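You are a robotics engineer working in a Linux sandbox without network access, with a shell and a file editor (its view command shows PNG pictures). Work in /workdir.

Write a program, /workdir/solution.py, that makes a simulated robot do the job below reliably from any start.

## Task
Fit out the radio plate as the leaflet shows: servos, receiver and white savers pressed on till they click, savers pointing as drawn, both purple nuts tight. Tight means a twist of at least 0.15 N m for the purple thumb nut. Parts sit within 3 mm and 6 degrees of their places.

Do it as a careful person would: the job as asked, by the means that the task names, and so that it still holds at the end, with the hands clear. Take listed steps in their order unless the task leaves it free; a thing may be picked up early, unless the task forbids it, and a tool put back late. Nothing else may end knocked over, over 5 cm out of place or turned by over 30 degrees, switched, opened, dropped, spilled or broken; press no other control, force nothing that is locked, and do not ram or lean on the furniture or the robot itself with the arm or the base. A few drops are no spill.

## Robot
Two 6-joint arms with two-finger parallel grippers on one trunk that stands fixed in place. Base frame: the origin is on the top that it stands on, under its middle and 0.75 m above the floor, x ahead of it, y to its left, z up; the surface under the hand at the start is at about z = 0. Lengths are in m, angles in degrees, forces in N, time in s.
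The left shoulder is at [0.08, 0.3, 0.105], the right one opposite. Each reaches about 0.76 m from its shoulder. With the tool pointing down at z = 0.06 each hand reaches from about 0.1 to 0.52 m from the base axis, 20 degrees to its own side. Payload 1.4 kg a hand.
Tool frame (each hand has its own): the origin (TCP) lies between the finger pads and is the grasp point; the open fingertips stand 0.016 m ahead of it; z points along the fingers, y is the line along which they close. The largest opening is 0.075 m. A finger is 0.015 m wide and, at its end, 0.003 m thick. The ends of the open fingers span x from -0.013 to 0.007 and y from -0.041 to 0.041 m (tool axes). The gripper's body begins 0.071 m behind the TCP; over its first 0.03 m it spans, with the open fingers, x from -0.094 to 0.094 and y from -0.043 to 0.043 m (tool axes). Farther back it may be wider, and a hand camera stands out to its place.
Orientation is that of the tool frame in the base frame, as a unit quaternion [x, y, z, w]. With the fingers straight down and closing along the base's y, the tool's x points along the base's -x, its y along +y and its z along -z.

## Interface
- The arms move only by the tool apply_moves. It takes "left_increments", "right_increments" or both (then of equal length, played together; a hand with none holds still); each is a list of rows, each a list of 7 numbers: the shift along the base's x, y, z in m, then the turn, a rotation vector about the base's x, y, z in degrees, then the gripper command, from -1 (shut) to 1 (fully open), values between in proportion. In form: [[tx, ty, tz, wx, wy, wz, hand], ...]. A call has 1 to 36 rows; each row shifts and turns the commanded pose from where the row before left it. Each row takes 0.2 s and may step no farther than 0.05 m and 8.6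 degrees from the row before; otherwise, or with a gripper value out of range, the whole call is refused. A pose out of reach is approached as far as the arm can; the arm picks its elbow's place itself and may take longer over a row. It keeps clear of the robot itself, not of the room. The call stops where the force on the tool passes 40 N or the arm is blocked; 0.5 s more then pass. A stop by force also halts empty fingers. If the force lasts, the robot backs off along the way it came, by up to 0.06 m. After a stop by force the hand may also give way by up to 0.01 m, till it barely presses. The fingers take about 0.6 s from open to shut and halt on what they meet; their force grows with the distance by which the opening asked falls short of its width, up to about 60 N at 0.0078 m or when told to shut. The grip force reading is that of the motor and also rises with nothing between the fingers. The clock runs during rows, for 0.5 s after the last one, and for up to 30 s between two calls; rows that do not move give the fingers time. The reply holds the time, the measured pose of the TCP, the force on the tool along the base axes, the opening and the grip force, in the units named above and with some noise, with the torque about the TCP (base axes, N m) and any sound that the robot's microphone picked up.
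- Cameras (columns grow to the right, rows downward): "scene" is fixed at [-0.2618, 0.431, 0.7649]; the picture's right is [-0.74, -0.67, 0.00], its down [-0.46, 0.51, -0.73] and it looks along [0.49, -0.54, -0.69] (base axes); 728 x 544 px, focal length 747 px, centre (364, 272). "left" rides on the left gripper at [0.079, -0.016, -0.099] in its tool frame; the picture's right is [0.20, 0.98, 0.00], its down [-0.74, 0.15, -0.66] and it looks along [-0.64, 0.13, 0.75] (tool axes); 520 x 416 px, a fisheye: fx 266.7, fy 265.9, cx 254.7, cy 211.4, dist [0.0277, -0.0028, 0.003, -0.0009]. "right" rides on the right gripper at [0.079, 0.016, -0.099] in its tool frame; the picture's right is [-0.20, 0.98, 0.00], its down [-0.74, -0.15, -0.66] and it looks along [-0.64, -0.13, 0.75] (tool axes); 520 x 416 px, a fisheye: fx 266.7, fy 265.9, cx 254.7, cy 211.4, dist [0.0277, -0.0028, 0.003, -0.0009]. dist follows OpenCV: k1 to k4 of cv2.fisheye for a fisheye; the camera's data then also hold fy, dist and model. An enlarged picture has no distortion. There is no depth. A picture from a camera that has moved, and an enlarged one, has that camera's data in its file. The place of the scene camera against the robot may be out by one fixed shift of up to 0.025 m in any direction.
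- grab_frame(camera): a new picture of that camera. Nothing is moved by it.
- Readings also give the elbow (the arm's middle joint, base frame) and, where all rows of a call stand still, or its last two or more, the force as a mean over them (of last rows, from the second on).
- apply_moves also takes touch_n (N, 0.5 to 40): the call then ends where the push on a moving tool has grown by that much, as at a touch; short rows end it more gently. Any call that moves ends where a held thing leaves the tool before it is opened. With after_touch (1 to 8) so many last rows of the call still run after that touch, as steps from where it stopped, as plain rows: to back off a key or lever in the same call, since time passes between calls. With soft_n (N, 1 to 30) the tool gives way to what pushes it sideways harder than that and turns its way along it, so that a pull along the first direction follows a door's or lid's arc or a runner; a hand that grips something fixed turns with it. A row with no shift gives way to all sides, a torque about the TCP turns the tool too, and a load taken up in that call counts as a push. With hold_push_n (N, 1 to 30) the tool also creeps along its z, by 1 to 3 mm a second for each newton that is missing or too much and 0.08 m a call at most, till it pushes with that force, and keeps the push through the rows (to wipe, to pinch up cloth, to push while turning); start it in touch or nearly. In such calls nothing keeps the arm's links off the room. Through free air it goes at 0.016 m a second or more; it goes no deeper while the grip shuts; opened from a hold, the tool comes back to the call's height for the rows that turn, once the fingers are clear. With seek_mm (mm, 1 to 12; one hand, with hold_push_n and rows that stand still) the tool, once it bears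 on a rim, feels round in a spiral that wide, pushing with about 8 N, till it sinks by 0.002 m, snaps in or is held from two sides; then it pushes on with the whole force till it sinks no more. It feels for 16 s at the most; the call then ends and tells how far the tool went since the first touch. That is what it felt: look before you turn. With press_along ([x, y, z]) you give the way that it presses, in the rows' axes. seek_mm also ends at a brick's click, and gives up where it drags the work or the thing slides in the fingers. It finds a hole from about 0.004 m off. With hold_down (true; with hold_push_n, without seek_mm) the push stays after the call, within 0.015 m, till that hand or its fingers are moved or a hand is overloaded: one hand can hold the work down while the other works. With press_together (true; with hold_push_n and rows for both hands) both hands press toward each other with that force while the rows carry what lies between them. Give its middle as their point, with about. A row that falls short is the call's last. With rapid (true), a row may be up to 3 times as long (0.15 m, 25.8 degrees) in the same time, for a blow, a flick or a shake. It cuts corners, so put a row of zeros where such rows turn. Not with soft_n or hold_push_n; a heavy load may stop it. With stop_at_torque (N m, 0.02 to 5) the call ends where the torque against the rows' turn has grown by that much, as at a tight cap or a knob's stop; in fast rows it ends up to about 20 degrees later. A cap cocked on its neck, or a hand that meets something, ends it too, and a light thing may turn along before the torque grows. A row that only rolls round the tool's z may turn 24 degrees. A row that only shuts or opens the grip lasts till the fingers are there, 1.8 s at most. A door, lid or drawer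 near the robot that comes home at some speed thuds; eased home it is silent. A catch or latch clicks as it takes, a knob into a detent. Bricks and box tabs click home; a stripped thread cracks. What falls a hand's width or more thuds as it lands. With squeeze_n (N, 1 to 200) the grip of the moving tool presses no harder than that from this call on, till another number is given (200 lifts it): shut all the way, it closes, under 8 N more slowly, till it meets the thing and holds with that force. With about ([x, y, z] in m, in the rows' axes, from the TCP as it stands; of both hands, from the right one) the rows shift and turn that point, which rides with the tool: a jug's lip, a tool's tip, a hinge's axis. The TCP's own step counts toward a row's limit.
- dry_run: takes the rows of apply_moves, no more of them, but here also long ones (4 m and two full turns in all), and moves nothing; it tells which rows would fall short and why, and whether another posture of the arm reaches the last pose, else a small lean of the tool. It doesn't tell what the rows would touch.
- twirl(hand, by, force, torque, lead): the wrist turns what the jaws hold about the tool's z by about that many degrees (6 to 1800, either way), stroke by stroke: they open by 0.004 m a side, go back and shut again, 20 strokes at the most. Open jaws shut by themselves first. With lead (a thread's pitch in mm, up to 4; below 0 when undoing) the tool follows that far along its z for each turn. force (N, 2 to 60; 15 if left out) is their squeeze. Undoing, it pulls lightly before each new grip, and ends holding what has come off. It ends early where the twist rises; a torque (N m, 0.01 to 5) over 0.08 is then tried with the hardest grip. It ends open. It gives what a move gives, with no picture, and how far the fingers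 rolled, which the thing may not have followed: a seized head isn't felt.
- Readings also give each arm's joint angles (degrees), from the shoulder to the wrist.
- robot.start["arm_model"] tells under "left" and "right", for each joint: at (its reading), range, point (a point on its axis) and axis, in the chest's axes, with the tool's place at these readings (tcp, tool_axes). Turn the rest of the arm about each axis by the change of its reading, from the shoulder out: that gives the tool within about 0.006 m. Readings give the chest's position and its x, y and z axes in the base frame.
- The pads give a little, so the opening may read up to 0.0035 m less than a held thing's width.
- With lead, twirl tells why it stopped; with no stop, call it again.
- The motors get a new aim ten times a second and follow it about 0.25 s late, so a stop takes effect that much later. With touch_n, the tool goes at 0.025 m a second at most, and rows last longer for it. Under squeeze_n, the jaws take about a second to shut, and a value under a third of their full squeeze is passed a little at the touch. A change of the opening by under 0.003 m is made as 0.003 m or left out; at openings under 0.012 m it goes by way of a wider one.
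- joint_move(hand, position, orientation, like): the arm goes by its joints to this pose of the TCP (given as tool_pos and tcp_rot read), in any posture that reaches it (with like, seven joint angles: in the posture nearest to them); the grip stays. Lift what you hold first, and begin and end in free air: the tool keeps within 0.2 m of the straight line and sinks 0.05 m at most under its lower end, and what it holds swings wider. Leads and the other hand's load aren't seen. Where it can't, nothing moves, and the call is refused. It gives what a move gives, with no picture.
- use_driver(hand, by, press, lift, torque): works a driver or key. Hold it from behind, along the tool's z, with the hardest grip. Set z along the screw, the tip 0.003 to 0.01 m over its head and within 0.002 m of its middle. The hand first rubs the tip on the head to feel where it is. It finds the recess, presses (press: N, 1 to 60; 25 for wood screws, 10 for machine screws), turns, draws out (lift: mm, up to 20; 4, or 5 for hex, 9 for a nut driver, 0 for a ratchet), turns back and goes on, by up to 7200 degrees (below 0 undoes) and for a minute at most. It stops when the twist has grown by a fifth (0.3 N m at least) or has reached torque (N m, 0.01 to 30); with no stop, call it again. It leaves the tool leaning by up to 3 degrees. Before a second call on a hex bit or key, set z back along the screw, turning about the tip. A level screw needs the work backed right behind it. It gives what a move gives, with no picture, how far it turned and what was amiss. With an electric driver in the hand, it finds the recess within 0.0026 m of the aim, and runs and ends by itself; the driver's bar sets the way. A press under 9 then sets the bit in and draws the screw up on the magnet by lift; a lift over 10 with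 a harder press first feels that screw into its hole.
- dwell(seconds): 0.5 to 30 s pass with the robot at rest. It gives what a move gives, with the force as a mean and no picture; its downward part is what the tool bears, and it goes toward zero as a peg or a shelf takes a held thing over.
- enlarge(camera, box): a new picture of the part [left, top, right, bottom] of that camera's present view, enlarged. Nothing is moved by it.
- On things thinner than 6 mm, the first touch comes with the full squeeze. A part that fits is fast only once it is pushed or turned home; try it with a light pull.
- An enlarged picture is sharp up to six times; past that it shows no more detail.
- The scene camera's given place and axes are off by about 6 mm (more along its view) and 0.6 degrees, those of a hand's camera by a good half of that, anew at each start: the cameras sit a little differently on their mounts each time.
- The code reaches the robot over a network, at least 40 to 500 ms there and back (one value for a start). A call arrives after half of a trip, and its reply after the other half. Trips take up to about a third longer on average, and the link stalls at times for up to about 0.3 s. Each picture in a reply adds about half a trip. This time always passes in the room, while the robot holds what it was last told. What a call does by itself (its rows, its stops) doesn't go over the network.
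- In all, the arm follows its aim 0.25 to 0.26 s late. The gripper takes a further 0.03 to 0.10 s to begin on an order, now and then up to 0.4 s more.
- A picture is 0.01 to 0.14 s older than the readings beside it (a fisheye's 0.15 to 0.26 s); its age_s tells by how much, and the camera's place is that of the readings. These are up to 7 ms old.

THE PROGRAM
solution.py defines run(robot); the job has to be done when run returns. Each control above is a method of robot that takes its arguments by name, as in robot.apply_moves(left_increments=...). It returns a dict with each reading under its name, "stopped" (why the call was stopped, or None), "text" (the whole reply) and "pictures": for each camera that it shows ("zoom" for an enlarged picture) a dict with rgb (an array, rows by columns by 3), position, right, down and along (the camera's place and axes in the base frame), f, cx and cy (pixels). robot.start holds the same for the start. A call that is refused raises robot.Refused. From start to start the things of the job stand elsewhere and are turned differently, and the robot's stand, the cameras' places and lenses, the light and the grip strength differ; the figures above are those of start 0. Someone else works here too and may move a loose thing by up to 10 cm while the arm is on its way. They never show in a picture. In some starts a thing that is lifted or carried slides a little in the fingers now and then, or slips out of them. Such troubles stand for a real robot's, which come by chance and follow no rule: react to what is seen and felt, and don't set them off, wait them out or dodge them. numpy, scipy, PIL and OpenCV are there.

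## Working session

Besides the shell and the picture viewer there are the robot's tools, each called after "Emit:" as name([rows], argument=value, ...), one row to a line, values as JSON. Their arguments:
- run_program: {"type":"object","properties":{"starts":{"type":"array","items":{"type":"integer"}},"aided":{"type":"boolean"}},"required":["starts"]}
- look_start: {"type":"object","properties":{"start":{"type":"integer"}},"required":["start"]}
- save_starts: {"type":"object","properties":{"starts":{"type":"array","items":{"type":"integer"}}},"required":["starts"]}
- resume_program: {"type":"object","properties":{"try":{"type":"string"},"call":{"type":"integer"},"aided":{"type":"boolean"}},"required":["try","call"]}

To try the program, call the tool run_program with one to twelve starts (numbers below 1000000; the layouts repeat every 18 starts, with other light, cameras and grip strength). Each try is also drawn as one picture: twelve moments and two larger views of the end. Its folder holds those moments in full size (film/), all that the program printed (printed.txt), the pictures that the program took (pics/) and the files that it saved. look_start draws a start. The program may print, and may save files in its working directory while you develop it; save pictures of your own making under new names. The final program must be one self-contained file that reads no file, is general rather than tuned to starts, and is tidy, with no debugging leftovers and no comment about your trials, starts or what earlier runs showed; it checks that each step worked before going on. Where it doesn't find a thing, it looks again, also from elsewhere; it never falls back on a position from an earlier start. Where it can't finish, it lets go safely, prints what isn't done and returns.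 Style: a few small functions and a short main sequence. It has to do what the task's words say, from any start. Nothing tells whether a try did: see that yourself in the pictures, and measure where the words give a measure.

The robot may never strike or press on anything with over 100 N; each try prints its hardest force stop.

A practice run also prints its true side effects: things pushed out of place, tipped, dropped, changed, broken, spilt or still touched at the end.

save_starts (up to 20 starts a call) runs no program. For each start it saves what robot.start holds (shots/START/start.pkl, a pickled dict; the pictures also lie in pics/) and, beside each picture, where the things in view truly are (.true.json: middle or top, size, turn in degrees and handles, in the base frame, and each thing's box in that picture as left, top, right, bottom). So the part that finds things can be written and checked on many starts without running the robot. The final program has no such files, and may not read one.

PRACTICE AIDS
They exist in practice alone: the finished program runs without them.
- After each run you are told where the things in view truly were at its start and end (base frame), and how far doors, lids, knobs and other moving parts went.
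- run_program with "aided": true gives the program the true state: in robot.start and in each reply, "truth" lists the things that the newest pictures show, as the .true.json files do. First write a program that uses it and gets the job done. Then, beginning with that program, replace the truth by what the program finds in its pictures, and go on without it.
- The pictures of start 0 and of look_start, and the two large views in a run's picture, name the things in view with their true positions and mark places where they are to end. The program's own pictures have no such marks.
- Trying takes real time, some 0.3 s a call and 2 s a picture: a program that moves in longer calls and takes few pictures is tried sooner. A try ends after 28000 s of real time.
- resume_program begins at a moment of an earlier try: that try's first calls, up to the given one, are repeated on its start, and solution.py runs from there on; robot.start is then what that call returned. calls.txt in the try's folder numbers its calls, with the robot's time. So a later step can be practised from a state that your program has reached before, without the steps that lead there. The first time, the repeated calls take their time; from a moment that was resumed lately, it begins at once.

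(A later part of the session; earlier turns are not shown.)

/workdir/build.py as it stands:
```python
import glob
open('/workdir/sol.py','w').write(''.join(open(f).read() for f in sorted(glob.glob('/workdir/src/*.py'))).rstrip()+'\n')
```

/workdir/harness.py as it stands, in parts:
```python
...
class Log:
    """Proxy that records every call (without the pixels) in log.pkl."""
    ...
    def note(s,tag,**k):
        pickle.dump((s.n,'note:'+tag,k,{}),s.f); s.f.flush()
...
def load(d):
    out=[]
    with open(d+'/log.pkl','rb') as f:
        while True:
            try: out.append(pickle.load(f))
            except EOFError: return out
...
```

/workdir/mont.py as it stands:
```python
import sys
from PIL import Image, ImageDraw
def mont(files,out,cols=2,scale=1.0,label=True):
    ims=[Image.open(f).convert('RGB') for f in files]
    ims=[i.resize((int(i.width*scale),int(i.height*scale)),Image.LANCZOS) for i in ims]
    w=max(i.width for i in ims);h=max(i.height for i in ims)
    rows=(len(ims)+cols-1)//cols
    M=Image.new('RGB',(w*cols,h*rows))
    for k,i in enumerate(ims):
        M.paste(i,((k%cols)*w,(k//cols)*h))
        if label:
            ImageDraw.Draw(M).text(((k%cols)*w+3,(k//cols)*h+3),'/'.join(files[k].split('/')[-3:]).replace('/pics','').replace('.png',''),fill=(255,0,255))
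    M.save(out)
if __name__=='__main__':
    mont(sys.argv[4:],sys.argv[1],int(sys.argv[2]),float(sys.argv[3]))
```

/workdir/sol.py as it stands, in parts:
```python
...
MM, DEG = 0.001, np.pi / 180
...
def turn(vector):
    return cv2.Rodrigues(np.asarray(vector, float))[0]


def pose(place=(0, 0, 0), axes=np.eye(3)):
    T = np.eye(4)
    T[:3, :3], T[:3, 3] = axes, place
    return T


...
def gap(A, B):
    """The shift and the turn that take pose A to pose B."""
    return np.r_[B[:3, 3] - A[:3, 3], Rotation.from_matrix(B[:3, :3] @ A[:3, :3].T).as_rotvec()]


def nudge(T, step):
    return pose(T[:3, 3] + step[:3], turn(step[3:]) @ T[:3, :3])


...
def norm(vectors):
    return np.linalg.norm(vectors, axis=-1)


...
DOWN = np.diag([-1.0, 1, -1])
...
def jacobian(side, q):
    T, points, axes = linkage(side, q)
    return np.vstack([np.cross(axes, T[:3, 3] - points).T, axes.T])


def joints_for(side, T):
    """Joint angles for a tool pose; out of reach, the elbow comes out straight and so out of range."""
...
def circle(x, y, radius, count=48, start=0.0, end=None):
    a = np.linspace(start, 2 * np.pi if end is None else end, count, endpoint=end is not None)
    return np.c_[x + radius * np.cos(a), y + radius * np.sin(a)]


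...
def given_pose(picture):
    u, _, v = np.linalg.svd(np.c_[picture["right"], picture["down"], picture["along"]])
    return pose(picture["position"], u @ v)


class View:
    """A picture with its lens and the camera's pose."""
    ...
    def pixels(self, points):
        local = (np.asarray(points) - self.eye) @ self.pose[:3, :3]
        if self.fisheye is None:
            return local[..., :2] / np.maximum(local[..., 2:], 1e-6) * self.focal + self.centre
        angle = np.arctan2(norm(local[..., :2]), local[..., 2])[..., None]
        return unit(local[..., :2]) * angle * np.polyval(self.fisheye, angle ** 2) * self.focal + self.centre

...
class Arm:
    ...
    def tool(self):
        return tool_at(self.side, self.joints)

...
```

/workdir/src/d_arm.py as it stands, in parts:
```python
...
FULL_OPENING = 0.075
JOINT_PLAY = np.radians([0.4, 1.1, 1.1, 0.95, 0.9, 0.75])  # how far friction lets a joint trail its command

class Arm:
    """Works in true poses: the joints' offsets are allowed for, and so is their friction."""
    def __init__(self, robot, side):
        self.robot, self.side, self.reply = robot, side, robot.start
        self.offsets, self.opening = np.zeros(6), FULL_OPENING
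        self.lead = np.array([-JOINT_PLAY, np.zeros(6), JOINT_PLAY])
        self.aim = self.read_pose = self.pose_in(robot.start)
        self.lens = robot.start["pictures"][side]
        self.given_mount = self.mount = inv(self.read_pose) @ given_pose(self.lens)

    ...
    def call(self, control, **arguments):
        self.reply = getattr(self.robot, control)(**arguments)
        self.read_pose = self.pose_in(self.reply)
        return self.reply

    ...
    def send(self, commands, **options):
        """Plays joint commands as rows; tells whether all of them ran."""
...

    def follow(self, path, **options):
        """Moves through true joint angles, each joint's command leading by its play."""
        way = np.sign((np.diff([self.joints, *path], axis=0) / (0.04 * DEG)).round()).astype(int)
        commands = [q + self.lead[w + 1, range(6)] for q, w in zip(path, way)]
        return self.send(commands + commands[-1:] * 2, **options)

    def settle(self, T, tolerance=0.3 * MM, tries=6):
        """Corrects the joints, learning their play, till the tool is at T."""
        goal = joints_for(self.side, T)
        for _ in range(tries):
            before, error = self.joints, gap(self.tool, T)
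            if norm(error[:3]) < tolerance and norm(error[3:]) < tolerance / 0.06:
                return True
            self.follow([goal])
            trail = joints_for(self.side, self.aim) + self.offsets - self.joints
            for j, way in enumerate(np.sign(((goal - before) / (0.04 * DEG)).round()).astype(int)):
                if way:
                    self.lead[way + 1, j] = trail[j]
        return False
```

```bash
cd /workdir && python3 - <<'E'
from harness import load
L=load('runs/010_start0')
for n in (38,39,41,43,45,46,47,53):
    r=L[n][3]; print(n,r['right_tool_pos'],r['right_joint angles'],r['right_contact_force'],r['right_moment'])
E
ls runs/010_start0/film; python3 mont.py tmp/a.png 2 1.0 $(ls runs/010_start0/film/*.png | sed -n '6p;7p')
```

```text
38 [0.2962, -0.3164, 0.1414] [2.0, 0.3, 0.0, 100.7, 79.2, 90.2, -32.8] [0.8, -0.7, 1.4] [0.05, 0.03, 0.02]
39 [0.3626, -0.354, 0.1344] [-2.3, 9.7, 0.0, 91.8, 78.1, 89.9, -72.1] [-4.8, 1.9, -1.8] [-0.22, -0.02, -0.13]
41 [0.3633, -0.3541, 0.1347] [-2.4, 10.0, 0.0, 91.5, 78.4, 89.8, -72.4] [1.5, 3.5, 5.1] [-0.59, 0.38, -0.12]
43 [0.3632, -0.3542, 0.1345] [-2.4, 10.0, 0.0, 91.5, 78.4, 89.9, -72.5] [1.1, 6.2, 6.4] [-1.06, 0.41, -0.32]
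45 [0.3631, -0.3545, 0.1344] [-2.4, 10.0, 0.0, 91.5, 78.4, 90.0, -72.5] [2.9, 7.9, 7.5] [-1.34, 0.59, -0.43]
46 [0.3629, -0.3555, 0.1307] [-1.5, 10.4, 0.0, 92.2, 77.8, 92.0, -71.8] [0.5, 1.1, 5.2] [-0.23, 0.19, 0.01]
47 [0.361, -0.3562, 0.1315] [-2.0, 10.7, 0.0, 91.7, 78.8, 91.3, -72.3] [-4.7, 3.8, -0.1] [-0.62, 0.01, -0.34]
53 [0.2637, -0.3376, 0.1319] [-14.0, -5.0, 0.0, 107.9, 77.3, 90.4, 18.3] [3.4, -0.5, 1.7] [-0.05, -0.02, 0.07]
00_0s.png
01_12s.png
02_28s.png
03_39s.png
04_55s.png
05_65s.png
06_81s.png
07_92s.png
08_110s.png
09_123s.png
10_146s.png
11_160s.png
```

View /workdir/tmp/a.png

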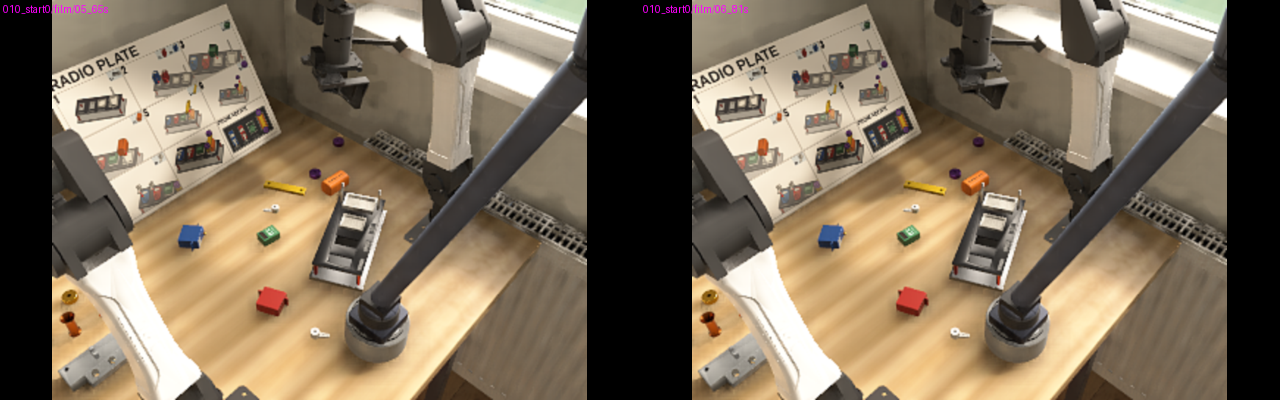

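```bash
cd /workdir
python3 - <<'E'
import re
s=open('/workdir/src/d_arm.py').read()
a=s.index('    def follow'); 
s=s[:a]+'''    def follow(self, path, **options):
        """Moves through true joint angles. A joint first gives a little, then slips, so its command leads it."""
        q = self.joints
        lead = joints_for(self.side, self.aim) + self.offsets - q
        low, high = np.minimum(JOINT_PLAY[0], lead), np.maximum(JOINT_PLAY[1], lead)
        commands = []
        for step in np.diff([q, *path], axis=0):
            if np.abs(step).max() > DEG:
                low, high = JOINT_PLAY
            q, lead = q + step, np.clip(lead + GIVE * step, low, high)
            commands.append(q + lead)
        return self.send(commands + commands[-1:] * 3, **options)

    def settle(self, T, tolerance=0.3 * MM, tries=6):
        """Corrects the joints till the tool is at T."""
        for _ in range(tries):
            error = gap(self.tool, T)
            if norm(error[:3]) < tolerance and norm(error[3:]) < tolerance / 0.06:
                return True
            self.follow([joints_for(self.side, T)])
        return False


'''
s=s.replace("JOINT_PLAY = np.radians([0.4, 1.1, 1.1, 0.95, 0.9, 0.75])  # how far friction lets a joint trail its command","JOINT_PLAY = np.radians([[-0.42, -0.95, -1.2, -0.5, -0.6, -0.62], [0.42, 0.65, 0.7, 0.7, 0.6, 0.62]])\nGIVE = 4.0")
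s=s.replace("        self.lead = np.array([-JOINT_PLAY, np.zeros(6), JOINT_PLAY])\n","")
open('/workdir/src/d_arm.py','w').write(s)
E
python3 build.py
cat > solution.py <<'E'
import sys; sys.path.insert(0,'/workdir')
from sol import *
import sol
from harness import Log
np.set_printoptions(precision=2,suppress=True,linewidth=200)
def line(A,T,n=None):
    a=A.joints; b=joints_for(A.side,T); n=n or int(np.abs(b-a).max()/DEG/5)+2
    return [a+(b-a)*(.5-.5*np.cos(np.pi*t)) for t in np.linspace(0,1,n+1)[1:]]
def run(robot):
    robot=Log(robot); A=Arm(robot,'right'); rng=np.random.default_rng(1)
    T=pose([0.3,-0.2,0.14],DOWN)
    r=A.call('joint_move',hand='right',position=list(T[:3,3]),orientation=list(Rotation.from_matrix(T[:3,:3]).as_quat())); A.aim=T
    for give in (2.5,4,5.5):
      sol.GIVE=give; print(give)
      for k in range(10):
        T=nudge(pose([0.3,-0.18,0.135],DOWN),np.r_[rng.normal(0,1,3)*[.03,.04,.005],0,0,rng.normal(0,.5)]) if k%2==0 else nudge(T,np.r_[rng.normal(0,.001,3),rng.normal(0,.005,3)])
        A.follow(line(A,T,None if k%2==0 else 1)); out=[]
        for i in range(6):
            g=gap(A.tool,T); out.append('%.2f/%.2f'%(norm(g[:3])/MM,norm(g[3:])/DEG))
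            if A.settle(T,0.2*MM,tries=1): break
        print(k,*out)
E
```

```text
(no output)
```

Emit:
run_program(starts=[3])

```text
start 3: the program ran to its end; ended at 343 s after 208 calls; force stops 0; side effects: none; picture: runs/011_start3/film.png
truly, at the start (base frame, m): radio plate middle [0.255, -0.189, 0.045], turned -111.0 degrees; orange battery pack middle [0.307, 0.003, 0.015], turned -93.0 degrees; yellow battery bar middle [0.285, -0.35, 0.004], turned -63.0 degrees; blue servo middle [0.417, -0.019, 0.01], turned 112.0 degrees; white servo saver middle [0.408, -0.158, 0.006], turned -132.0 degrees; red servo middle [0.111, 0.03, 0.01], turned -134.0 degrees; white servo saver middle [0.428, 0.047, 0.006], turned 0.0 degrees; green receiver middle [0.482, -0.001, 0.009], turned -126.0 degrees; purple thumb nut middle [0.425, -0.296, 0.008], turned 162.0 degrees; purple thumb nut middle [0.209, -0.366, 0.008], turned 155.0 degrees; intake trumpet middle [0.409, 0.273, 0.021], turned -90.0 degrees; intake trumpet middle [0.405, 0.325, 0.021], turned -90.0 degrees; intake trumpet middle [0.405, 0.221, 0.021], turned -90.0 degrees; brass thumb nut middle [0.47, 0.31, 0.008], turned -90.0 degrees; cylinder head middle [0.324, 0.25, 0.017], turned -90.0 degrees; brass thumb nut middle [0.47, 0.245, 0.008], turned -90.0 degrees
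truly, at the end (base frame, m): radio plate middle [0.255, -0.189, 0.045], turned -111.0 degrees; orange battery pack middle [0.307, 0.003, 0.015], turned -93.0 degrees; yellow battery bar middle [0.285, -0.35, 0.004], turned -63.0 degrees; blue servo middle [0.417, -0.019, 0.01], turned 112.0 degrees; white servo saver middle [0.408, -0.158, 0.006], turned -132.0 degrees; red servo middle [0.111, 0.03, 0.01], turned -134.0 degrees; white servo saver middle [0.428, 0.047, 0.006], turned 0.0 degrees; green receiver middle [0.482, -0.001, 0.009], turned -126.0 degrees; purple thumb nut middle [0.425, -0.296, 0.008], turned 162.0 degrees; purple thumb nut middle [0.209, -0.366, 0.008], turned 155.0 degrees; intake trumpet middle [0.409, 0.273, 0.021], turned -90.0 degrees; intake trumpet middle [0.405, 0.325, 0.021], turned -90.0 degrees; intake trumpet middle [0.405, 0.221, 0.021], turned -90.0 degrees; brass thumb nut middle [0.47, 0.31, 0.008], turned -90.0 degrees; cylinder head middle [0.324, 0.25, 0.017], turned -90.0 degrees; brass thumb nut middle [0.47, 0.245, 0.008], turned -90.0 degrees
2.5
0 1.99/0.34 0.88/0.16 1.75/0.43 1.20/0.26 0.84/0.11 0.63/0.16
1 1.58/0.31 2.23/0.48 1.26/0.33 1.45/0.31 0.92/0.28 1.11/0.09
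2 2.47/0.41 1.79/0.46 1.20/0.23 1.47/0.26 1.06/0.19 1.11/0.12
3 0.51/0.35 1.81/0.55 0.93/0.31 0.55/0.42 0.91/0.19 2.05/0.40
4 1.61/0.28 0.89/0.20 1.37/0.35 0.92/0.23 1.01/0.13 0.85/0.17
5 1.93/0.61 1.80/0.49 0.76/0.07 0.46/0.17 0.32/0.09 0.36/0.07
6 3.27/0.86 2.84/0.73 1.66/0.18 3.92/0.81 2.00/0.42 1.43/0.37
7 1.04/0.40 3.24/0.52 1.12/0.30 0.81/0.24 1.02/0.26 0.53/0.08
8 0.94/0.50 0.81/0.43 1.20/0.71 0.78/0.54 1.16/0.28 0.90/0.16
9 1.02/0.17 1.04/0.24 0.72/0.17 0.66/0.19 0.38/0.13 0.22/0.17
4
0 2.66/0.49 0.46/0.16 0.79/0.28 0.33/0.11 0.31/0.11 0.53/0.16
1 0.86/0.25 1.57/0.24 0.58/0.13 0.10/0.05
2 1.60/0.57 0.67/0.49 2.01/0.67 1.13/0.33 1.39/0.27 1.09/0.41
3 0.40/0.32 0.44/0.25 0.35/0.28 0.72/0.09 2.35/0.51 1.01/0.26
4 2.58/0.59 1.39/0.59 1.22/0.16 2.57/0.58 1.61/0.46 1.96/0.25
5 2.73/0.43 1.14/0.33 1.41/0.29 0.94/0.12 0.41/0.07 1.23/0.21
6 2.01/0.42 1.87/0.42 0.61/0.23 0.70/0.13 0.54/0.23 0.49/0.23
7 1.47/0.31 1.14/0.34 0.68/0.20 1.07/0.28 0.55/0.05 0.72/0.14
8 2.43/0.54 1.48/0.32 2.06/0.37 1.80/0.47 0.76/0.52 0.77/0.41
9 3.07/0.60 1.92/0.34 1.24/0.20 2.39/0.55 0.86/0.13 0.78/0.13
5.5
0 2.11/0.46 1.48/0.28 0.97/0.17 1.01/0.28 0.80/0.28 1.02/0.23
1 1.54/0.50 1.84/0.48 0.56/0.18 0.32/0.09 1.18/0.39 1.17/0.26
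2 0.91/0.35 1.56/0.24 0.49/0.12 0.55/0.23 0.43/0.23 0.29/0.12
3 1.11/0.48 0.91/0.19 1.43/0.14 0.97/0.27 1.28/0.26 0.22/0.19
4 2.04/0.52 0.79/0.20 0.51/0.23 1.33/0.05 1.15/0.18 3.70/0.76
5 3.38/0.54 1.68/0.09 0.39/0.15 0.51/0.25 1.22/0.21 0.92/0.09
6 2.18/0.42 0.98/0.26 0.54/0.28 0.62/0.17 1.21/0.49 0.90/0.36
7 0.51/0.43 0.53/0.32 0.39/0.32 0.39/0.31 0.72/0.19 0.84/0.21
8 2.32/0.48 0.97/0.13 2.06/0.58 1.78/0.24 0.92/0.17 0.74/0.24
9 0.55/0.14 0.27/0.09 1.88/0.36 1.53/0.30 0.41/0.14 0.93/0.28
```

```bash
cd /workdir && cat > solution.py <<'E'
import sys; sys.path.insert(0,'/workdir')
from sol import *
import sol,pickle
from harness import Log
def run(robot):
    robot=Log(robot); A=Arm(robot,'right'); rng=np.random.default_rng(1)
    T=pose([0.3,-0.2,0.14],DOWN)
    r=A.call('joint_move',hand='right',position=list(T[:3,3]),orientation=list(Rotation.from_matrix(T[:3,:3]).as_quat())); A.aim=T
    q0=joints_for('right',T); out=[]
    amp=np.array([.5,-1,1,-1,1,1])*DEG
    seq=list(np.arange(0,1.81,.15))+[1.8]*10+list(np.arange(1.8,-1.81,-.15))+[-1.8]*10+list(np.arange(-1.8,0.01,.15))+[0]*8
    for a in seq:
        A.send([q0+a*amp]*2); out.append((A.reply['t'],a*amp,A.joints-q0))
    for a in [1.5,0,-1.5,0,.5,-.5,.5,-.5,0]:
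        for k in range(4):
            A.send([q0+a*amp]*1); out.append((A.reply['t'],a*amp,A.joints-q0))
    pickle.dump(out,open('o.pkl','wb'))
E
cat > tmp/plot.py <<'E'
import numpy as np,cv2
def plot(series,out,w=1500,h=200,lim=None):
    img=np.full((h*len(series),w,3),255,np.uint8); cols=[(0,0,0),(0,0,255),(255,0,0),(0,150,0)]
    for k,S in enumerate(series):
        lo,hi=lim or (min(np.min(s) for s in S),max(np.max(s) for s in S)); y=lambda v:int(h*k+h-8-(v-lo)/(hi-lo+1e-9)*(h-16))
        cv2.line(img,(0,y(0)),(w,y(0)),(200,200,200)); cv2.line(img,(0,h*k),(w,h*k),(120,120,120)); cv2.putText(img,'%.2f..%.2f'%(lo,hi),(3,h*k+14),0,.45,(0,0,0))
        for s,c in zip(S,cols):
            P=np.array([(int(i*w/len(s)),y(v)) for i,v in enumerate(s)]); cv2.polylines(img,[P],False,c,1,cv2.LINE_AA)
            for p in P: cv2.circle(img,tuple(p),2,c,-1)
    cv2.imwrite(out,img)
E
```

```text
(no output)
```

Emit:
run_program(starts=[3])

```text
start 3: the program ran to its end; ended at 127 s after 116 calls; force stops 0; side effects: none; picture: runs/012_start3/film.png
truly, at the start (base frame, m): radio plate middle [0.255, -0.189, 0.045], turned -111.0 degrees; orange battery pack middle [0.307, 0.003, 0.015], turned -93.0 degrees; yellow battery bar middle [0.285, -0.35, 0.004], turned -63.0 degrees; blue servo middle [0.417, -0.019, 0.01], turned 112.0 degrees; white servo saver middle [0.408, -0.158, 0.006], turned -132.0 degrees; red servo middle [0.111, 0.03, 0.01], turned -134.0 degrees; white servo saver middle [0.428, 0.047, 0.006], turned 0.0 degrees; green receiver middle [0.482, -0.001, 0.009], turned -126.0 degrees; purple thumb nut middle [0.425, -0.296, 0.008], turned 162.0 degrees; purple thumb nut middle [0.209, -0.366, 0.008], turned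 155.0 degrees; intake trumpet middle [0.409, 0.273, 0.021], turned -90.0 degrees; intake trumpet middle [0.405, 0.325, 0.021], turned -90.0 degrees; intake trumpet middle [0.405, 0.221, 0.021], turned -90.0 degrees; brass thumb nut middle [0.47, 0.31, 0.008], turned -90.0 degrees; cylinder head middle [0.324, 0.25, 0.017], turned -90.0 degrees; brass thumb nut middle [0.47, 0.245, 0.008], turned -90.0 degrees
truly, at the end (base frame, m): radio plate middle [0.255, -0.189, 0.045], turned -111.0 degrees; orange battery pack middle [0.307, 0.003, 0.015], turned -93.0 degrees; yellow battery bar middle [0.285, -0.35, 0.004], turned -63.0 degrees; blue servo middle [0.417, -0.019, 0.01], turned 112.0 degrees; white servo saver middle [0.408, -0.158, 0.006], turned -132.0 degrees; red servo middle [0.111, 0.03, 0.01], turned -134.0 degrees; white servo saver middle [0.428, 0.047, 0.006], turned 0.0 degrees; green receiver middle [0.482, -0.001, 0.009], turned -126.0 degrees; purple thumb nut middle [0.425, -0.296, 0.008], turned 162.0 degrees; purple thumb nut middle [0.209, -0.366, 0.008], turned 155.0 degrees; intake trumpet middle [0.409, 0.273, 0.021], turned -90.0 degrees; intake trumpet middle [0.405, 0.325, 0.021], turned -90.0 degrees; intake trumpet middle [0.405, 0.221, 0.021], turned -90.0 degrees; brass thumb nut middle [0.47, 0.31, 0.008], turned -90.0 degrees; cylinder head middle [0.324, 0.25, 0.017], turned -90.0 degrees; brass thumb nut middle [0.47, 0.245, 0.008], turned -90.0 degrees
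```

```bash
cd /workdir && python3 - <<'E'
import pickle,numpy as np,sys; sys.path.insert(0,'tmp')
from plot import plot
o=pickle.load(open('runs/012_start3/o.pkl','rb')); c=np.degrees([x[1] for x in o]); q=np.degrees([x[2] for x in o])
plot([(c[:,j],q[:,j]) for j in range(6)],'tmp/a.png',w=1400,h=190)
E
```

```text
(no output)
```

View /workdir/tmp/a.png

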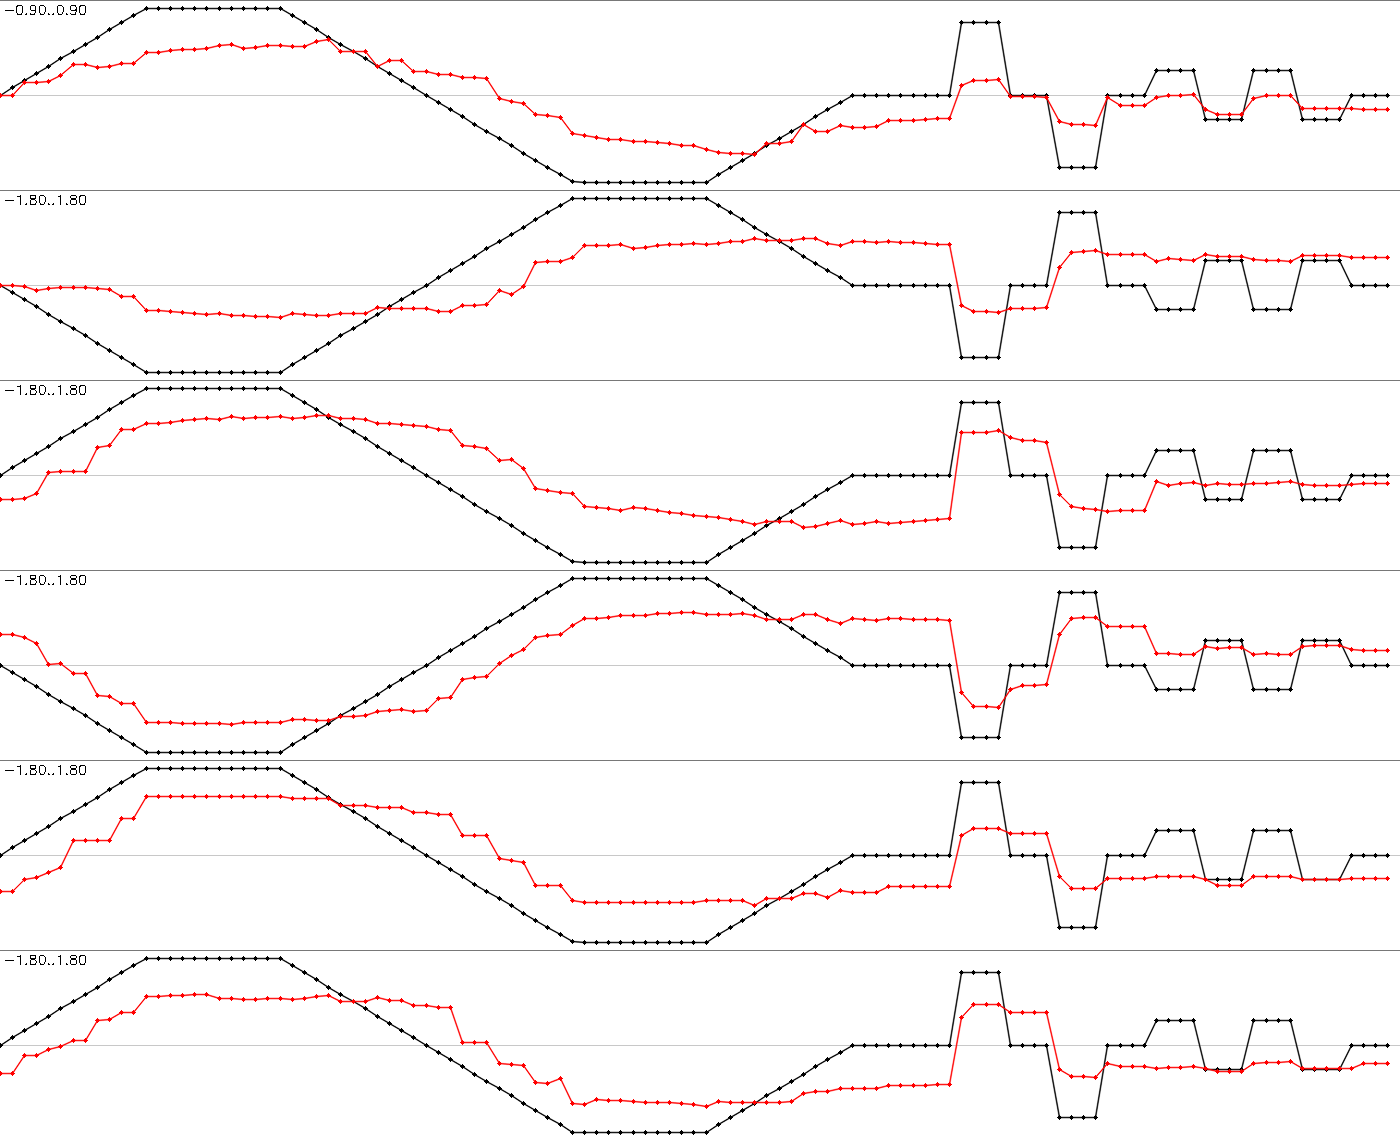

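```bash
cd /workdir && python3 - <<'E'
import pickle,numpy as np,sys; sys.path.insert(0,'tmp')
from plot import plot
from sol import *; from harness import load
o=pickle.load(open('runs/012_start3/o.pkl','rb')); c=np.degrees([x[1] for x in o]); q=np.degrees([x[2] for x in o])
L=[e for e in load('runs/012_start3') if e[1]=='apply_moves']
tr=lambda r:pose(r['right_tool_pos'],Rotation.from_quat(r['right_tcp_rot']).as_matrix())
tau=np.array([jacobian('right',joints_for('right',tr(e[3]))).T@np.r_[e[3]['right_contact_force'],e[3]['right_moment']] for e in L])
S=[]
for j in range(6):
    k=np.polyfit(c[:,j]-q[:,j],tau[:,j],1); print(j,k,k[0]/DEG,np.std(tau[:,j]-np.polyval(k,c[:,j]-q[:,j])))
    S.append((c[:,j],q[:,j],q[:,j]+(tau[:,j]-k[1])/k[0]))
plot(S,'tmp/a.png',w=1400,h=170)
print(L[20][3]['text'])
E
```

```text
0 [-0.47411759  0.02414947] -27.164937147795158 0.1336244522526373
1 [0.26398735 0.09909341] 15.125361183777038 0.15752909459223194
2 [-1.13600716 -0.04598099] -65.08841600909192 0.3016500969086168
3 [0.80598642 0.01445504] 46.17962031519611 0.22525337781315238
4 [ 0.03933571 -0.01044459] 2.253770115630962 0.08966472012817912
5 [-0.03436644 -0.00395251] -1.9690517011762525 0.03450701399730954
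t: 25.3
left_tool_pos: [0.3988, 0.2926, 0.1133]
left_tcp_rot: [-0.004, 1.0, -0.009, -0.003]
left_contact_force: [0.5, 0.1, -0.4]
left_mean force: [0.29, -0.18, 0.41]
left_moment: [-0.01, 0.0, 0.01]
left_width: 0.075
left_finger_force: 0.0
left_joint angles: [0.6, 25.1, 0.0, 76.5, 78.7, 89.0, 1.0]
left_elbow: [0.192, 0.2992, 0.3438]
right_tool_pos: [0.3003, -0.2006, 0.1372]
right_tcp_rot: [0.004, 1.0, -0.008, 0.009]
right_contact_force: [4.0, 0.6, 1.7]
right_mean force: [3.82, 0.53, 1.31]
right_moment: [0.01, 0.04, 0.04]
right_width: 0.075
right_finger_force: 0.0
right_joint angles: [19.9, 5.8, 0.0, 95.6, 78.0, 91.2, 20.4]
right_elbow: [0.104, -0.2838, 0.3681]
right joints allow a turn about the tool's z of: [100.0, -150.0]
chest position: [-0.0001, -0.0, 0.1051]
chest axes: [[1.0, 0.0, 0.0], [0.0, 1.0, 0.0], [0.0, 0.0, 1.0]]
```

```bash
cd /workdir && python3 - <<'E'
import pickle,numpy as np,sys; sys.path.insert(0,'tmp')
from plot import plot
from sol import *; from harness import load
o=pickle.load(open('runs/012_start3/o.pkl','rb')); c=np.degrees([x[1] for x in o]); q=np.degrees([x[2] for x in o])
L=[e for e in load('runs/012_start3') if e[1]=='apply_moves']
W=np.array([np.r_[e[3]['right_contact_force'],e[3]['right_moment']] for e in L]); Q=np.array([e[3]['right_joint angles'] for e in L])[:,[0,1,3,4,5,6]]
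np.set_printoptions(precision=2,suppress=True,linewidth=200)
for i in list(range(0,14))+list(range(22,50)): print(i,'%.2f'%c[i,2],q[i],W[i])
E
```

```text
0 0.00 [-0.01 -0.02 -0.51  0.63 -0.76 -0.58] [1.4  1.1  1.9  0.02 0.06 0.03]
1 0.15 [-0.01 -0.02 -0.51  0.63 -0.76 -0.58] [1.3  0.   1.2  0.07 0.07 0.07]
2 0.30 [ 0.13 -0.03 -0.48  0.57 -0.51 -0.21] [ 1.4  -0.1   1.    0.01  0.07  0.06]
3 0.45 [ 0.13 -0.11 -0.38  0.45 -0.47 -0.22] [ 0.9  -0.4   1.4   0.04  0.06  0.04]
4 0.60 [ 0.14 -0.08  0.06  0.01 -0.36 -0.09] [1.8  0.4  1.8  0.02 0.11 0.05]
5 0.75 [ 0.21 -0.06  0.07  0.03 -0.25 -0.02] [ 1.3  -0.1   0.8   0.01  0.05  0.03]
6 0.90 [ 0.31 -0.05  0.08 -0.17  0.29  0.08] [ 3.2  -0.1   1.3   0.02  0.05  0.06]
7 1.05 [ 0.31 -0.05  0.08 -0.17  0.29  0.08] [3.1  0.7  2.2  0.05 0.05 0.09]
8 1.20 [ 0.29 -0.08  0.57 -0.63  0.29  0.51] [3.5  0.9  2.   0.03 0.07 0.07]
9 1.35 [ 0.29 -0.1   0.61 -0.66  0.29  0.52] [3.4  0.4  2.3  0.04 0.04 0.03]
10 1.50 [ 0.33 -0.24  0.94 -0.79  0.76  0.67] [ 3.1   0.3   1.1  -0.01  0.09  0.05]
11 1.65 [ 0.33 -0.24  0.94 -0.79  0.76  0.67] [3.2  0.1  0.6  0.05 0.03 0.02]
12 1.80 [ 0.44 -0.54  1.06 -1.18  1.22  1.  ] [3.8  0.5  2.5  0.01 0.1  0.06]
13 1.80 [ 0.44 -0.54  1.06 -1.18  1.22  1.  ] [4.3  0.7  2.9  0.04 0.08 0.03]
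22 1.80 [ 0.51 -0.65  1.19 -1.19  1.22  0.96] [3.6  0.8  1.5  0.04 0.05 0.09]
23 1.80 [ 0.51 -0.67  1.21 -1.19  1.22  0.97] [3.5  0.6  1.5  0.03 0.05 0.06]
24 1.65 [ 0.5  -0.59  1.17 -1.12  1.18  0.95] [3.1  0.5  0.8  0.02 0.   0.06]
25 1.50 [ 0.51 -0.61  1.19 -1.12  1.18  0.96] [2.7  0.5  1.4  0.   0.05 0.05]
26 1.35 [ 0.55 -0.64  1.24 -1.15  1.18  1.01] [-0.3  -0.5  -1.5   0.02  0.02  0.04]
27 1.20 [ 0.57 -0.63  1.23 -1.15  1.18  1.02] [ 0.   -1.   -1.1   0.04 -0.01  0.02]
28 1.05 [ 0.45 -0.58  1.18 -1.07  1.03  0.91] [-1.   -0.2  -0.6  -0.02  0.01  0.  ]
29 0.90 [ 0.45 -0.58  1.18 -1.07  1.03  0.91] [-0.4   0.1  -0.5   0.01  0.01  0.  ]
30 0.75 [ 0.45 -0.58  1.15 -1.05  1.03  0.91] [-1.3  -0.3  -1.2  -0.04 -0.03 -0.01]
31 0.60 [ 0.29 -0.47  1.07 -0.97  0.99  0.98] [-2.5  -0.4  -1.   -0.02 -0.06  0.03]
32 0.45 [ 0.36 -0.49  1.07 -0.95  0.99  0.93] [-2.5  -0.6  -1.3   0.02 -0.08  0.01]
33 0.30 [ 0.36 -0.49  1.05 -0.93  0.99  0.93] [-2.7   0.2  -1.7  -0.02 -0.05 -0.05]
34 0.15 [ 0.24 -0.48  1.03 -0.96  0.88  0.81] [-1.9   0.3  -2.5  -0.04 -0.06 -0.05]
35 0.00 [ 0.24 -0.48  1.01 -0.94  0.88  0.81] [-2.3   0.1  -1.9  -0.02 -0.04 -0.03]
36 -0.15 [ 0.21 -0.54  0.94 -0.7   0.84  0.78] [-3.3  -1.1  -3.3  -0.01 -0.05 -0.02]
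37 -0.30 [ 0.21 -0.54  0.91 -0.68  0.84  0.78] [-4.   -0.8  -1.9  -0.01 -0.01 -0.04]
38 -0.45 [ 0.18 -0.42  0.61 -0.29  0.4   0.06] [-3.5  -0.5  -1.8  -0.09 -0.08 -0.02]
39 -0.60 [ 0.18 -0.42  0.59 -0.27  0.4   0.06] [-4.   -1.6  -2.3   0.   -0.07 -0.05]
40 -0.75 [ 0.17 -0.4   0.54 -0.24  0.4   0.06] [-3.5  -0.1  -2.6  -0.03 -0.12 -0.04]
41 -0.90 [-0.04 -0.11  0.3   0.03 -0.08 -0.38] [-4.7   0.7  -1.7  -0.02 -0.03 -0.04]
42 -1.05 [-0.06 -0.2   0.32  0.2  -0.11 -0.41] [-4.3  -0.7  -1.2  -0.04 -0.1  -0.03]
43 -1.20 [-0.08 -0.03  0.13  0.33 -0.15 -0.43] [-3.8  -1.5  -1.9  -0.03 -0.03 -0.07]
44 -1.35 [-0.21  0.46 -0.28  0.58 -0.62 -0.78] [-3.6  -0.2  -2.1   0.   -0.04 -0.07]
45 -1.50 [-0.21  0.48 -0.33  0.6  -0.62 -0.79] [-3.7  -0.8  -1.8  -0.06 -0.07 -0.05]
46 -1.65 [-0.24  0.5  -0.37  0.63 -0.62 -0.7 ] [-3.6   0.   -1.9  -0.04 -0.02 -0.04]
47 -1.80 [-0.39  0.57 -0.38  0.83 -0.95 -1.2 ] [-4.1  -0.4  -1.4  -0.04 -0.07 -0.02]
48 -1.80 [-0.41  0.81 -0.65  0.97 -0.98 -1.23] [-3.5  -1.2  -2.6  -0.02 -0.03  0.01]
49 -1.80 [-0.44  0.82 -0.67  0.97 -0.98 -1.13] [-4.    0.   -2.1  -0.01 -0.04 -0.02]
```

```bash
cd /workdir && cat > solution.py <<'E'
import sys; sys.path.insert(0,'/workdir')
from sol import *
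from harness import Log
np.set_printoptions(precision=1,suppress=True,linewidth=250)
def run(robot):
    robot=Log(robot); A=Arm(robot,'right')
    T=pose([0.33,-0.26,0.12],DOWN)
    r=A.call('joint_move',hand='right',position=list(T[:3,3]),orientation=list(Rotation.from_matrix(T[:3,:3]).as_quat())); A.aim=T
    mv=lambda rows:A.call('apply_moves',right_increments=[list(r)+[1] for r in rows])
    for step in (0.2,0.5):
        mv([[0,.004,0,0,0,0]]*3+[[0]*6]*3); out=[]
        for k in range(22):
            y=A.read_pose[1,3]; mv([[0,step*MM,0,0,0,0]]); out.append((A.read_pose[1,3]-y)/MM)
        print('y',step,np.array(out))
    for step in (0.3,):
        mv([[0,0,-.005,0,0,0]]*4+[[0]*6]*3); out=[]
        for k in range(22):
            y=A.read_pose[2,3]; mv([[0,0,-step*MM,0,0,0]]); out.append((A.read_pose[2,3]-y)/MM)
        print('z',step,np.array(out))
    for step in (0.1,):
        mv([[0,0,0,0,0,2]]*4+[[0]*6]*3); out=[]
        for k in range(22):
            y=A.reply['right_joint angles'][6]; mv([[0,0,0,0,0,step]]); out.append(A.reply['right_joint angles'][6]-y)
        print('roll',step,np.array(out))
E
```

```text
(no output)
```

Emit:
run_program(starts=[8])

```text
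start 8: the program ran to its end; ended at 112 s after 93 calls; force stops 0; side effects: none; picture: runs/013_start8/film.png
truly, at the start (base frame, m): radio plate middle [0.348, -0.185, 0.045], turned 82.0 degrees; orange battery pack middle [0.164, -0.349, 0.015], turned -145.0 degrees; yellow battery bar middle [0.188, -0.531, 0.004], turned -100.0 degrees; blue servo middle [0.336, -0.376, 0.01], turned 18.0 degrees; white servo saver middle [0.428, -0.325, 0.006], turned 67.0 degrees; red servo middle [0.461, -0.187, 0.01], turned 59.0 degrees; white servo saver middle [0.245, -0.164, 0.006], turned 92.0 degrees; green receiver middle [0.458, -0.572, 0.009], turned 74.0 degrees; purple thumb nut middle [0.364, -0.588, 0.008], turned -172.0 degrees; purple thumb nut middle [0.481, -0.409, 0.008], turned -31.0 degrees; camshaft middle [0.45, 0.27, 0.019], turned -90.0 degrees; engine crankcase middle [0.345, 0.27, 0.07], turned -90.0 degrees; crankshaft middle [0.487, 0.269, 0.025], turned -90.0 degrees; wooden shaft rest middle [0.47, 0.27, 0.015], turned -90.0 degrees; intake trumpet middle [0.405, 0.125, 0.021], turned -90.0 degrees; brass thumb nut middle [0.47, 0.11, 0.008], turned -90.0 degrees
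truly, at the end (base frame, m): radio plate middle [0.348, -0.185, 0.045], turned 82.0 degrees; orange battery pack middle [0.164, -0.349, 0.015], turned -145.0 degrees; yellow battery bar middle [0.188, -0.531, 0.004], turned -100.0 degrees; blue servo middle [0.336, -0.376, 0.01], turned 18.0 degrees; red servo middle [0.461, -0.187, 0.01], turned 59.0 degrees; white servo saver middle [0.245, -0.164, 0.006], turned 92.0 degrees; green receiver middle [0.458, -0.572, 0.009], turned 74.0 degrees; purple thumb nut middle [0.364, -0.588, 0.008], turned -172.0 degrees; purple thumb nut middle [0.481, -0.409, 0.008], turned -31.0 degrees; camshaft middle [0.45, 0.27, 0.019], turned -90.0 degrees; engine crankcase middle [0.345, 0.27, 0.07], turned -90.0 degrees; crankshaft middle [0.487, 0.269, 0.025], turned -90.0 degrees; wooden shaft rest middle [0.47, 0.27, 0.015], turned -90.0 degrees; intake trumpet middle [0.405, 0.125, 0.021], turned -90.0 degrees; intake trumpet middle [0.409, -0.031, 0.021], turned -90.0 degrees; cam cover middle [0.47, 0.48, 0.012], turned -90.0 degrees
y 0.2 [0.1 0.3 0.1 0.2 0.3 0.1 0.5 0.  0.1 0.7 0.1 0.1 0.4 0.1 0.1 0.1 0.1 0.4 0.1 0.1 0.  0.1]
y 0.5 [0.7 0.1 0.9 0.6 0.5 0.2 0.7 0.6 0.7 0.1 1.1 0.2 0.3 0.5 1.2 0.1 0.5 0.7 0.2 0.  0.8 0.6]
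z 0.3 [-0.1 -0.9 -0.1 -0.3 -0.7 -0.1 -0.7 -0.7 -0.1 -0.1 -0.5 -0.2 -0.1 -0.2  0.2 -1.3 -0.1 -0.1 -0.1 -0.8 -0.1 -0.1]
roll 0.1 [ 0.   0.  -0.1 -0.1  0.   0.   0.   0.  -0.2 -0.1  0.   0.  -0.2  0.   0.  -0.3 -0.1  0.  -0.1 -0.1 -0.1  0. ]
```

```bash
cd /workdir
cat > solution.py <<'E'
import sys; sys.path.insert(0,'/workdir')
from sol import *
from harness import Log
def line(A,T,n=None):
    a=A.joints; b=joints_for(A.side,T); n=n or int(np.abs(b-a).max()/DEG/5)+2
    return [a+(b-a)*(.5-.5*np.cos(np.pi*t)) for t in np.linspace(0,1,n+1)[1:]]
def run(robot):
    robot=Log(robot); A=Arm(robot,'right'); B=Arm(robot,'left')
    A.follow(line(A,pose([0.28,-0.2,0.13],DOWN)))
    B.follow(line(B,pose([0.28,0.2,0.24],turn(-Z*np.pi/2)@turn(-Y*0.75)@DOWN)))
    for yaw,op in ((0,.075),(90,.075),(180-40,0.02)):
        A.opening=op
        A.follow(line(A,pose([0.28,-0.08,0.125],turn(Z*yaw*DEG)@DOWN)))
        r=robot.enlarge(camera='left',box=[110,60,410,360]); robot.note('hand',q=A.joints,w=A.width)
        v=View(robot.start['pictures']['scene'],given_pose(robot.start['pictures']['scene'])); u=v.pixels(A.tool[:3,3]+[0,0,.1])
        r=robot.enlarge(camera='scene',box=[int(u[0]-160),int(max(0,u[1]-120)),int(u[0]+160),int(max(0,u[1]-120)+240)]); robot.note('hand',q=A.joints,w=A.width)
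E
```

```text
(no output)
```

Emit:
run_program(starts=[5])

```text
start 5: the program ran to its end; ended at 23 s after 11 calls; force stops 0; side effects: none; picture: runs/014_start5/film.png
truly, at the start (base frame, m): radio plate middle [0.36, -0.178, 0.045], turned -7.0 degrees; orange battery pack middle [0.259, 0.005, 0.015], turned 75.0 degrees; yellow battery bar middle [0.269, -0.325, 0.004], turned -80.0 degrees; blue servo middle [0.155, -0.254, 0.01], turned 55.0 degrees; white servo saver middle [0.508, 0.143, 0.006], turned -149.0 degrees; red servo middle [0.164, 0.027, 0.01], turned -117.0 degrees; white servo saver middle [0.269, 0.067, 0.006], turned -15.0 degrees; green receiver middle [0.412, 0.06, 0.009], turned 144.0 degrees; purple thumb nut middle [0.357, -0.321, 0.008], turned 139.0 degrees; purple thumb nut middle [0.381, -0.079, 0.008], turned -14.0 degrees; intake trumpet middle [0.355, 0.271, 0.021], turned -90.0 degrees; intake trumpet middle [0.359, 0.323, 0.021], turned -90.0 degrees; brass thumb nut middle [0.42, 0.295, 0.008], turned -90.0 degrees; intake trumpet middle [0.359, 0.219, 0.021], turned -90.0 degrees; brass thumb nut middle [0.42, 0.36, 0.008], turned -90.0 degrees; intake trumpet middle [0.355, 0.375, 0.021], turned -90.0 degrees
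truly, at the end (base frame, m): radio plate middle [0.36, -0.178, 0.045], turned -7.0 degrees; orange battery pack middle [0.259, 0.005, 0.015], turned 75.0 degrees; yellow battery bar middle [0.269, -0.325, 0.004], turned -80.0 degrees; blue servo middle [0.155, -0.254, 0.01], turned 55.0 degrees; white servo saver middle [0.508, 0.143, 0.006], turned -149.0 degrees; red servo middle [0.164, 0.027, 0.01], turned -117.0 degrees; white servo saver middle [0.269, 0.067, 0.006], turned -15.0 degrees; green receiver middle [0.412, 0.06, 0.009], turned 144.0 degrees; purple thumb nut middle [0.357, -0.321, 0.008], turned 139.0 degrees; purple thumb nut middle [0.381, -0.079, 0.008], turned -14.0 degrees; intake trumpet middle [0.355, 0.271, 0.021], turned -90.0 degrees; intake trumpet middle [0.359, 0.219, 0.021], turned -90.0 degrees; intake trumpet middle [0.359, 0.323, 0.021], turned -90.0 degrees; cylinder head middle [0.274, 0.3, 0.017], turned -90.0 degrees; brass thumb nut middle [0.42, 0.295, 0.008], turned -90.0 degrees; intake trumpet middle [0.355, 0.375, 0.021], turned -90.0 degrees
```

```bash
cd /workdir && python3 mont.py tmp/a.png 3 0.85 $(ls runs/014_start5/pics/*.png | grep -v 000_ | awk 'NR%2==1') $(ls runs/014_start5/pics/*.png | grep -v 000_ | awk 'NR%2==0')
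```

```text
(no output)
```

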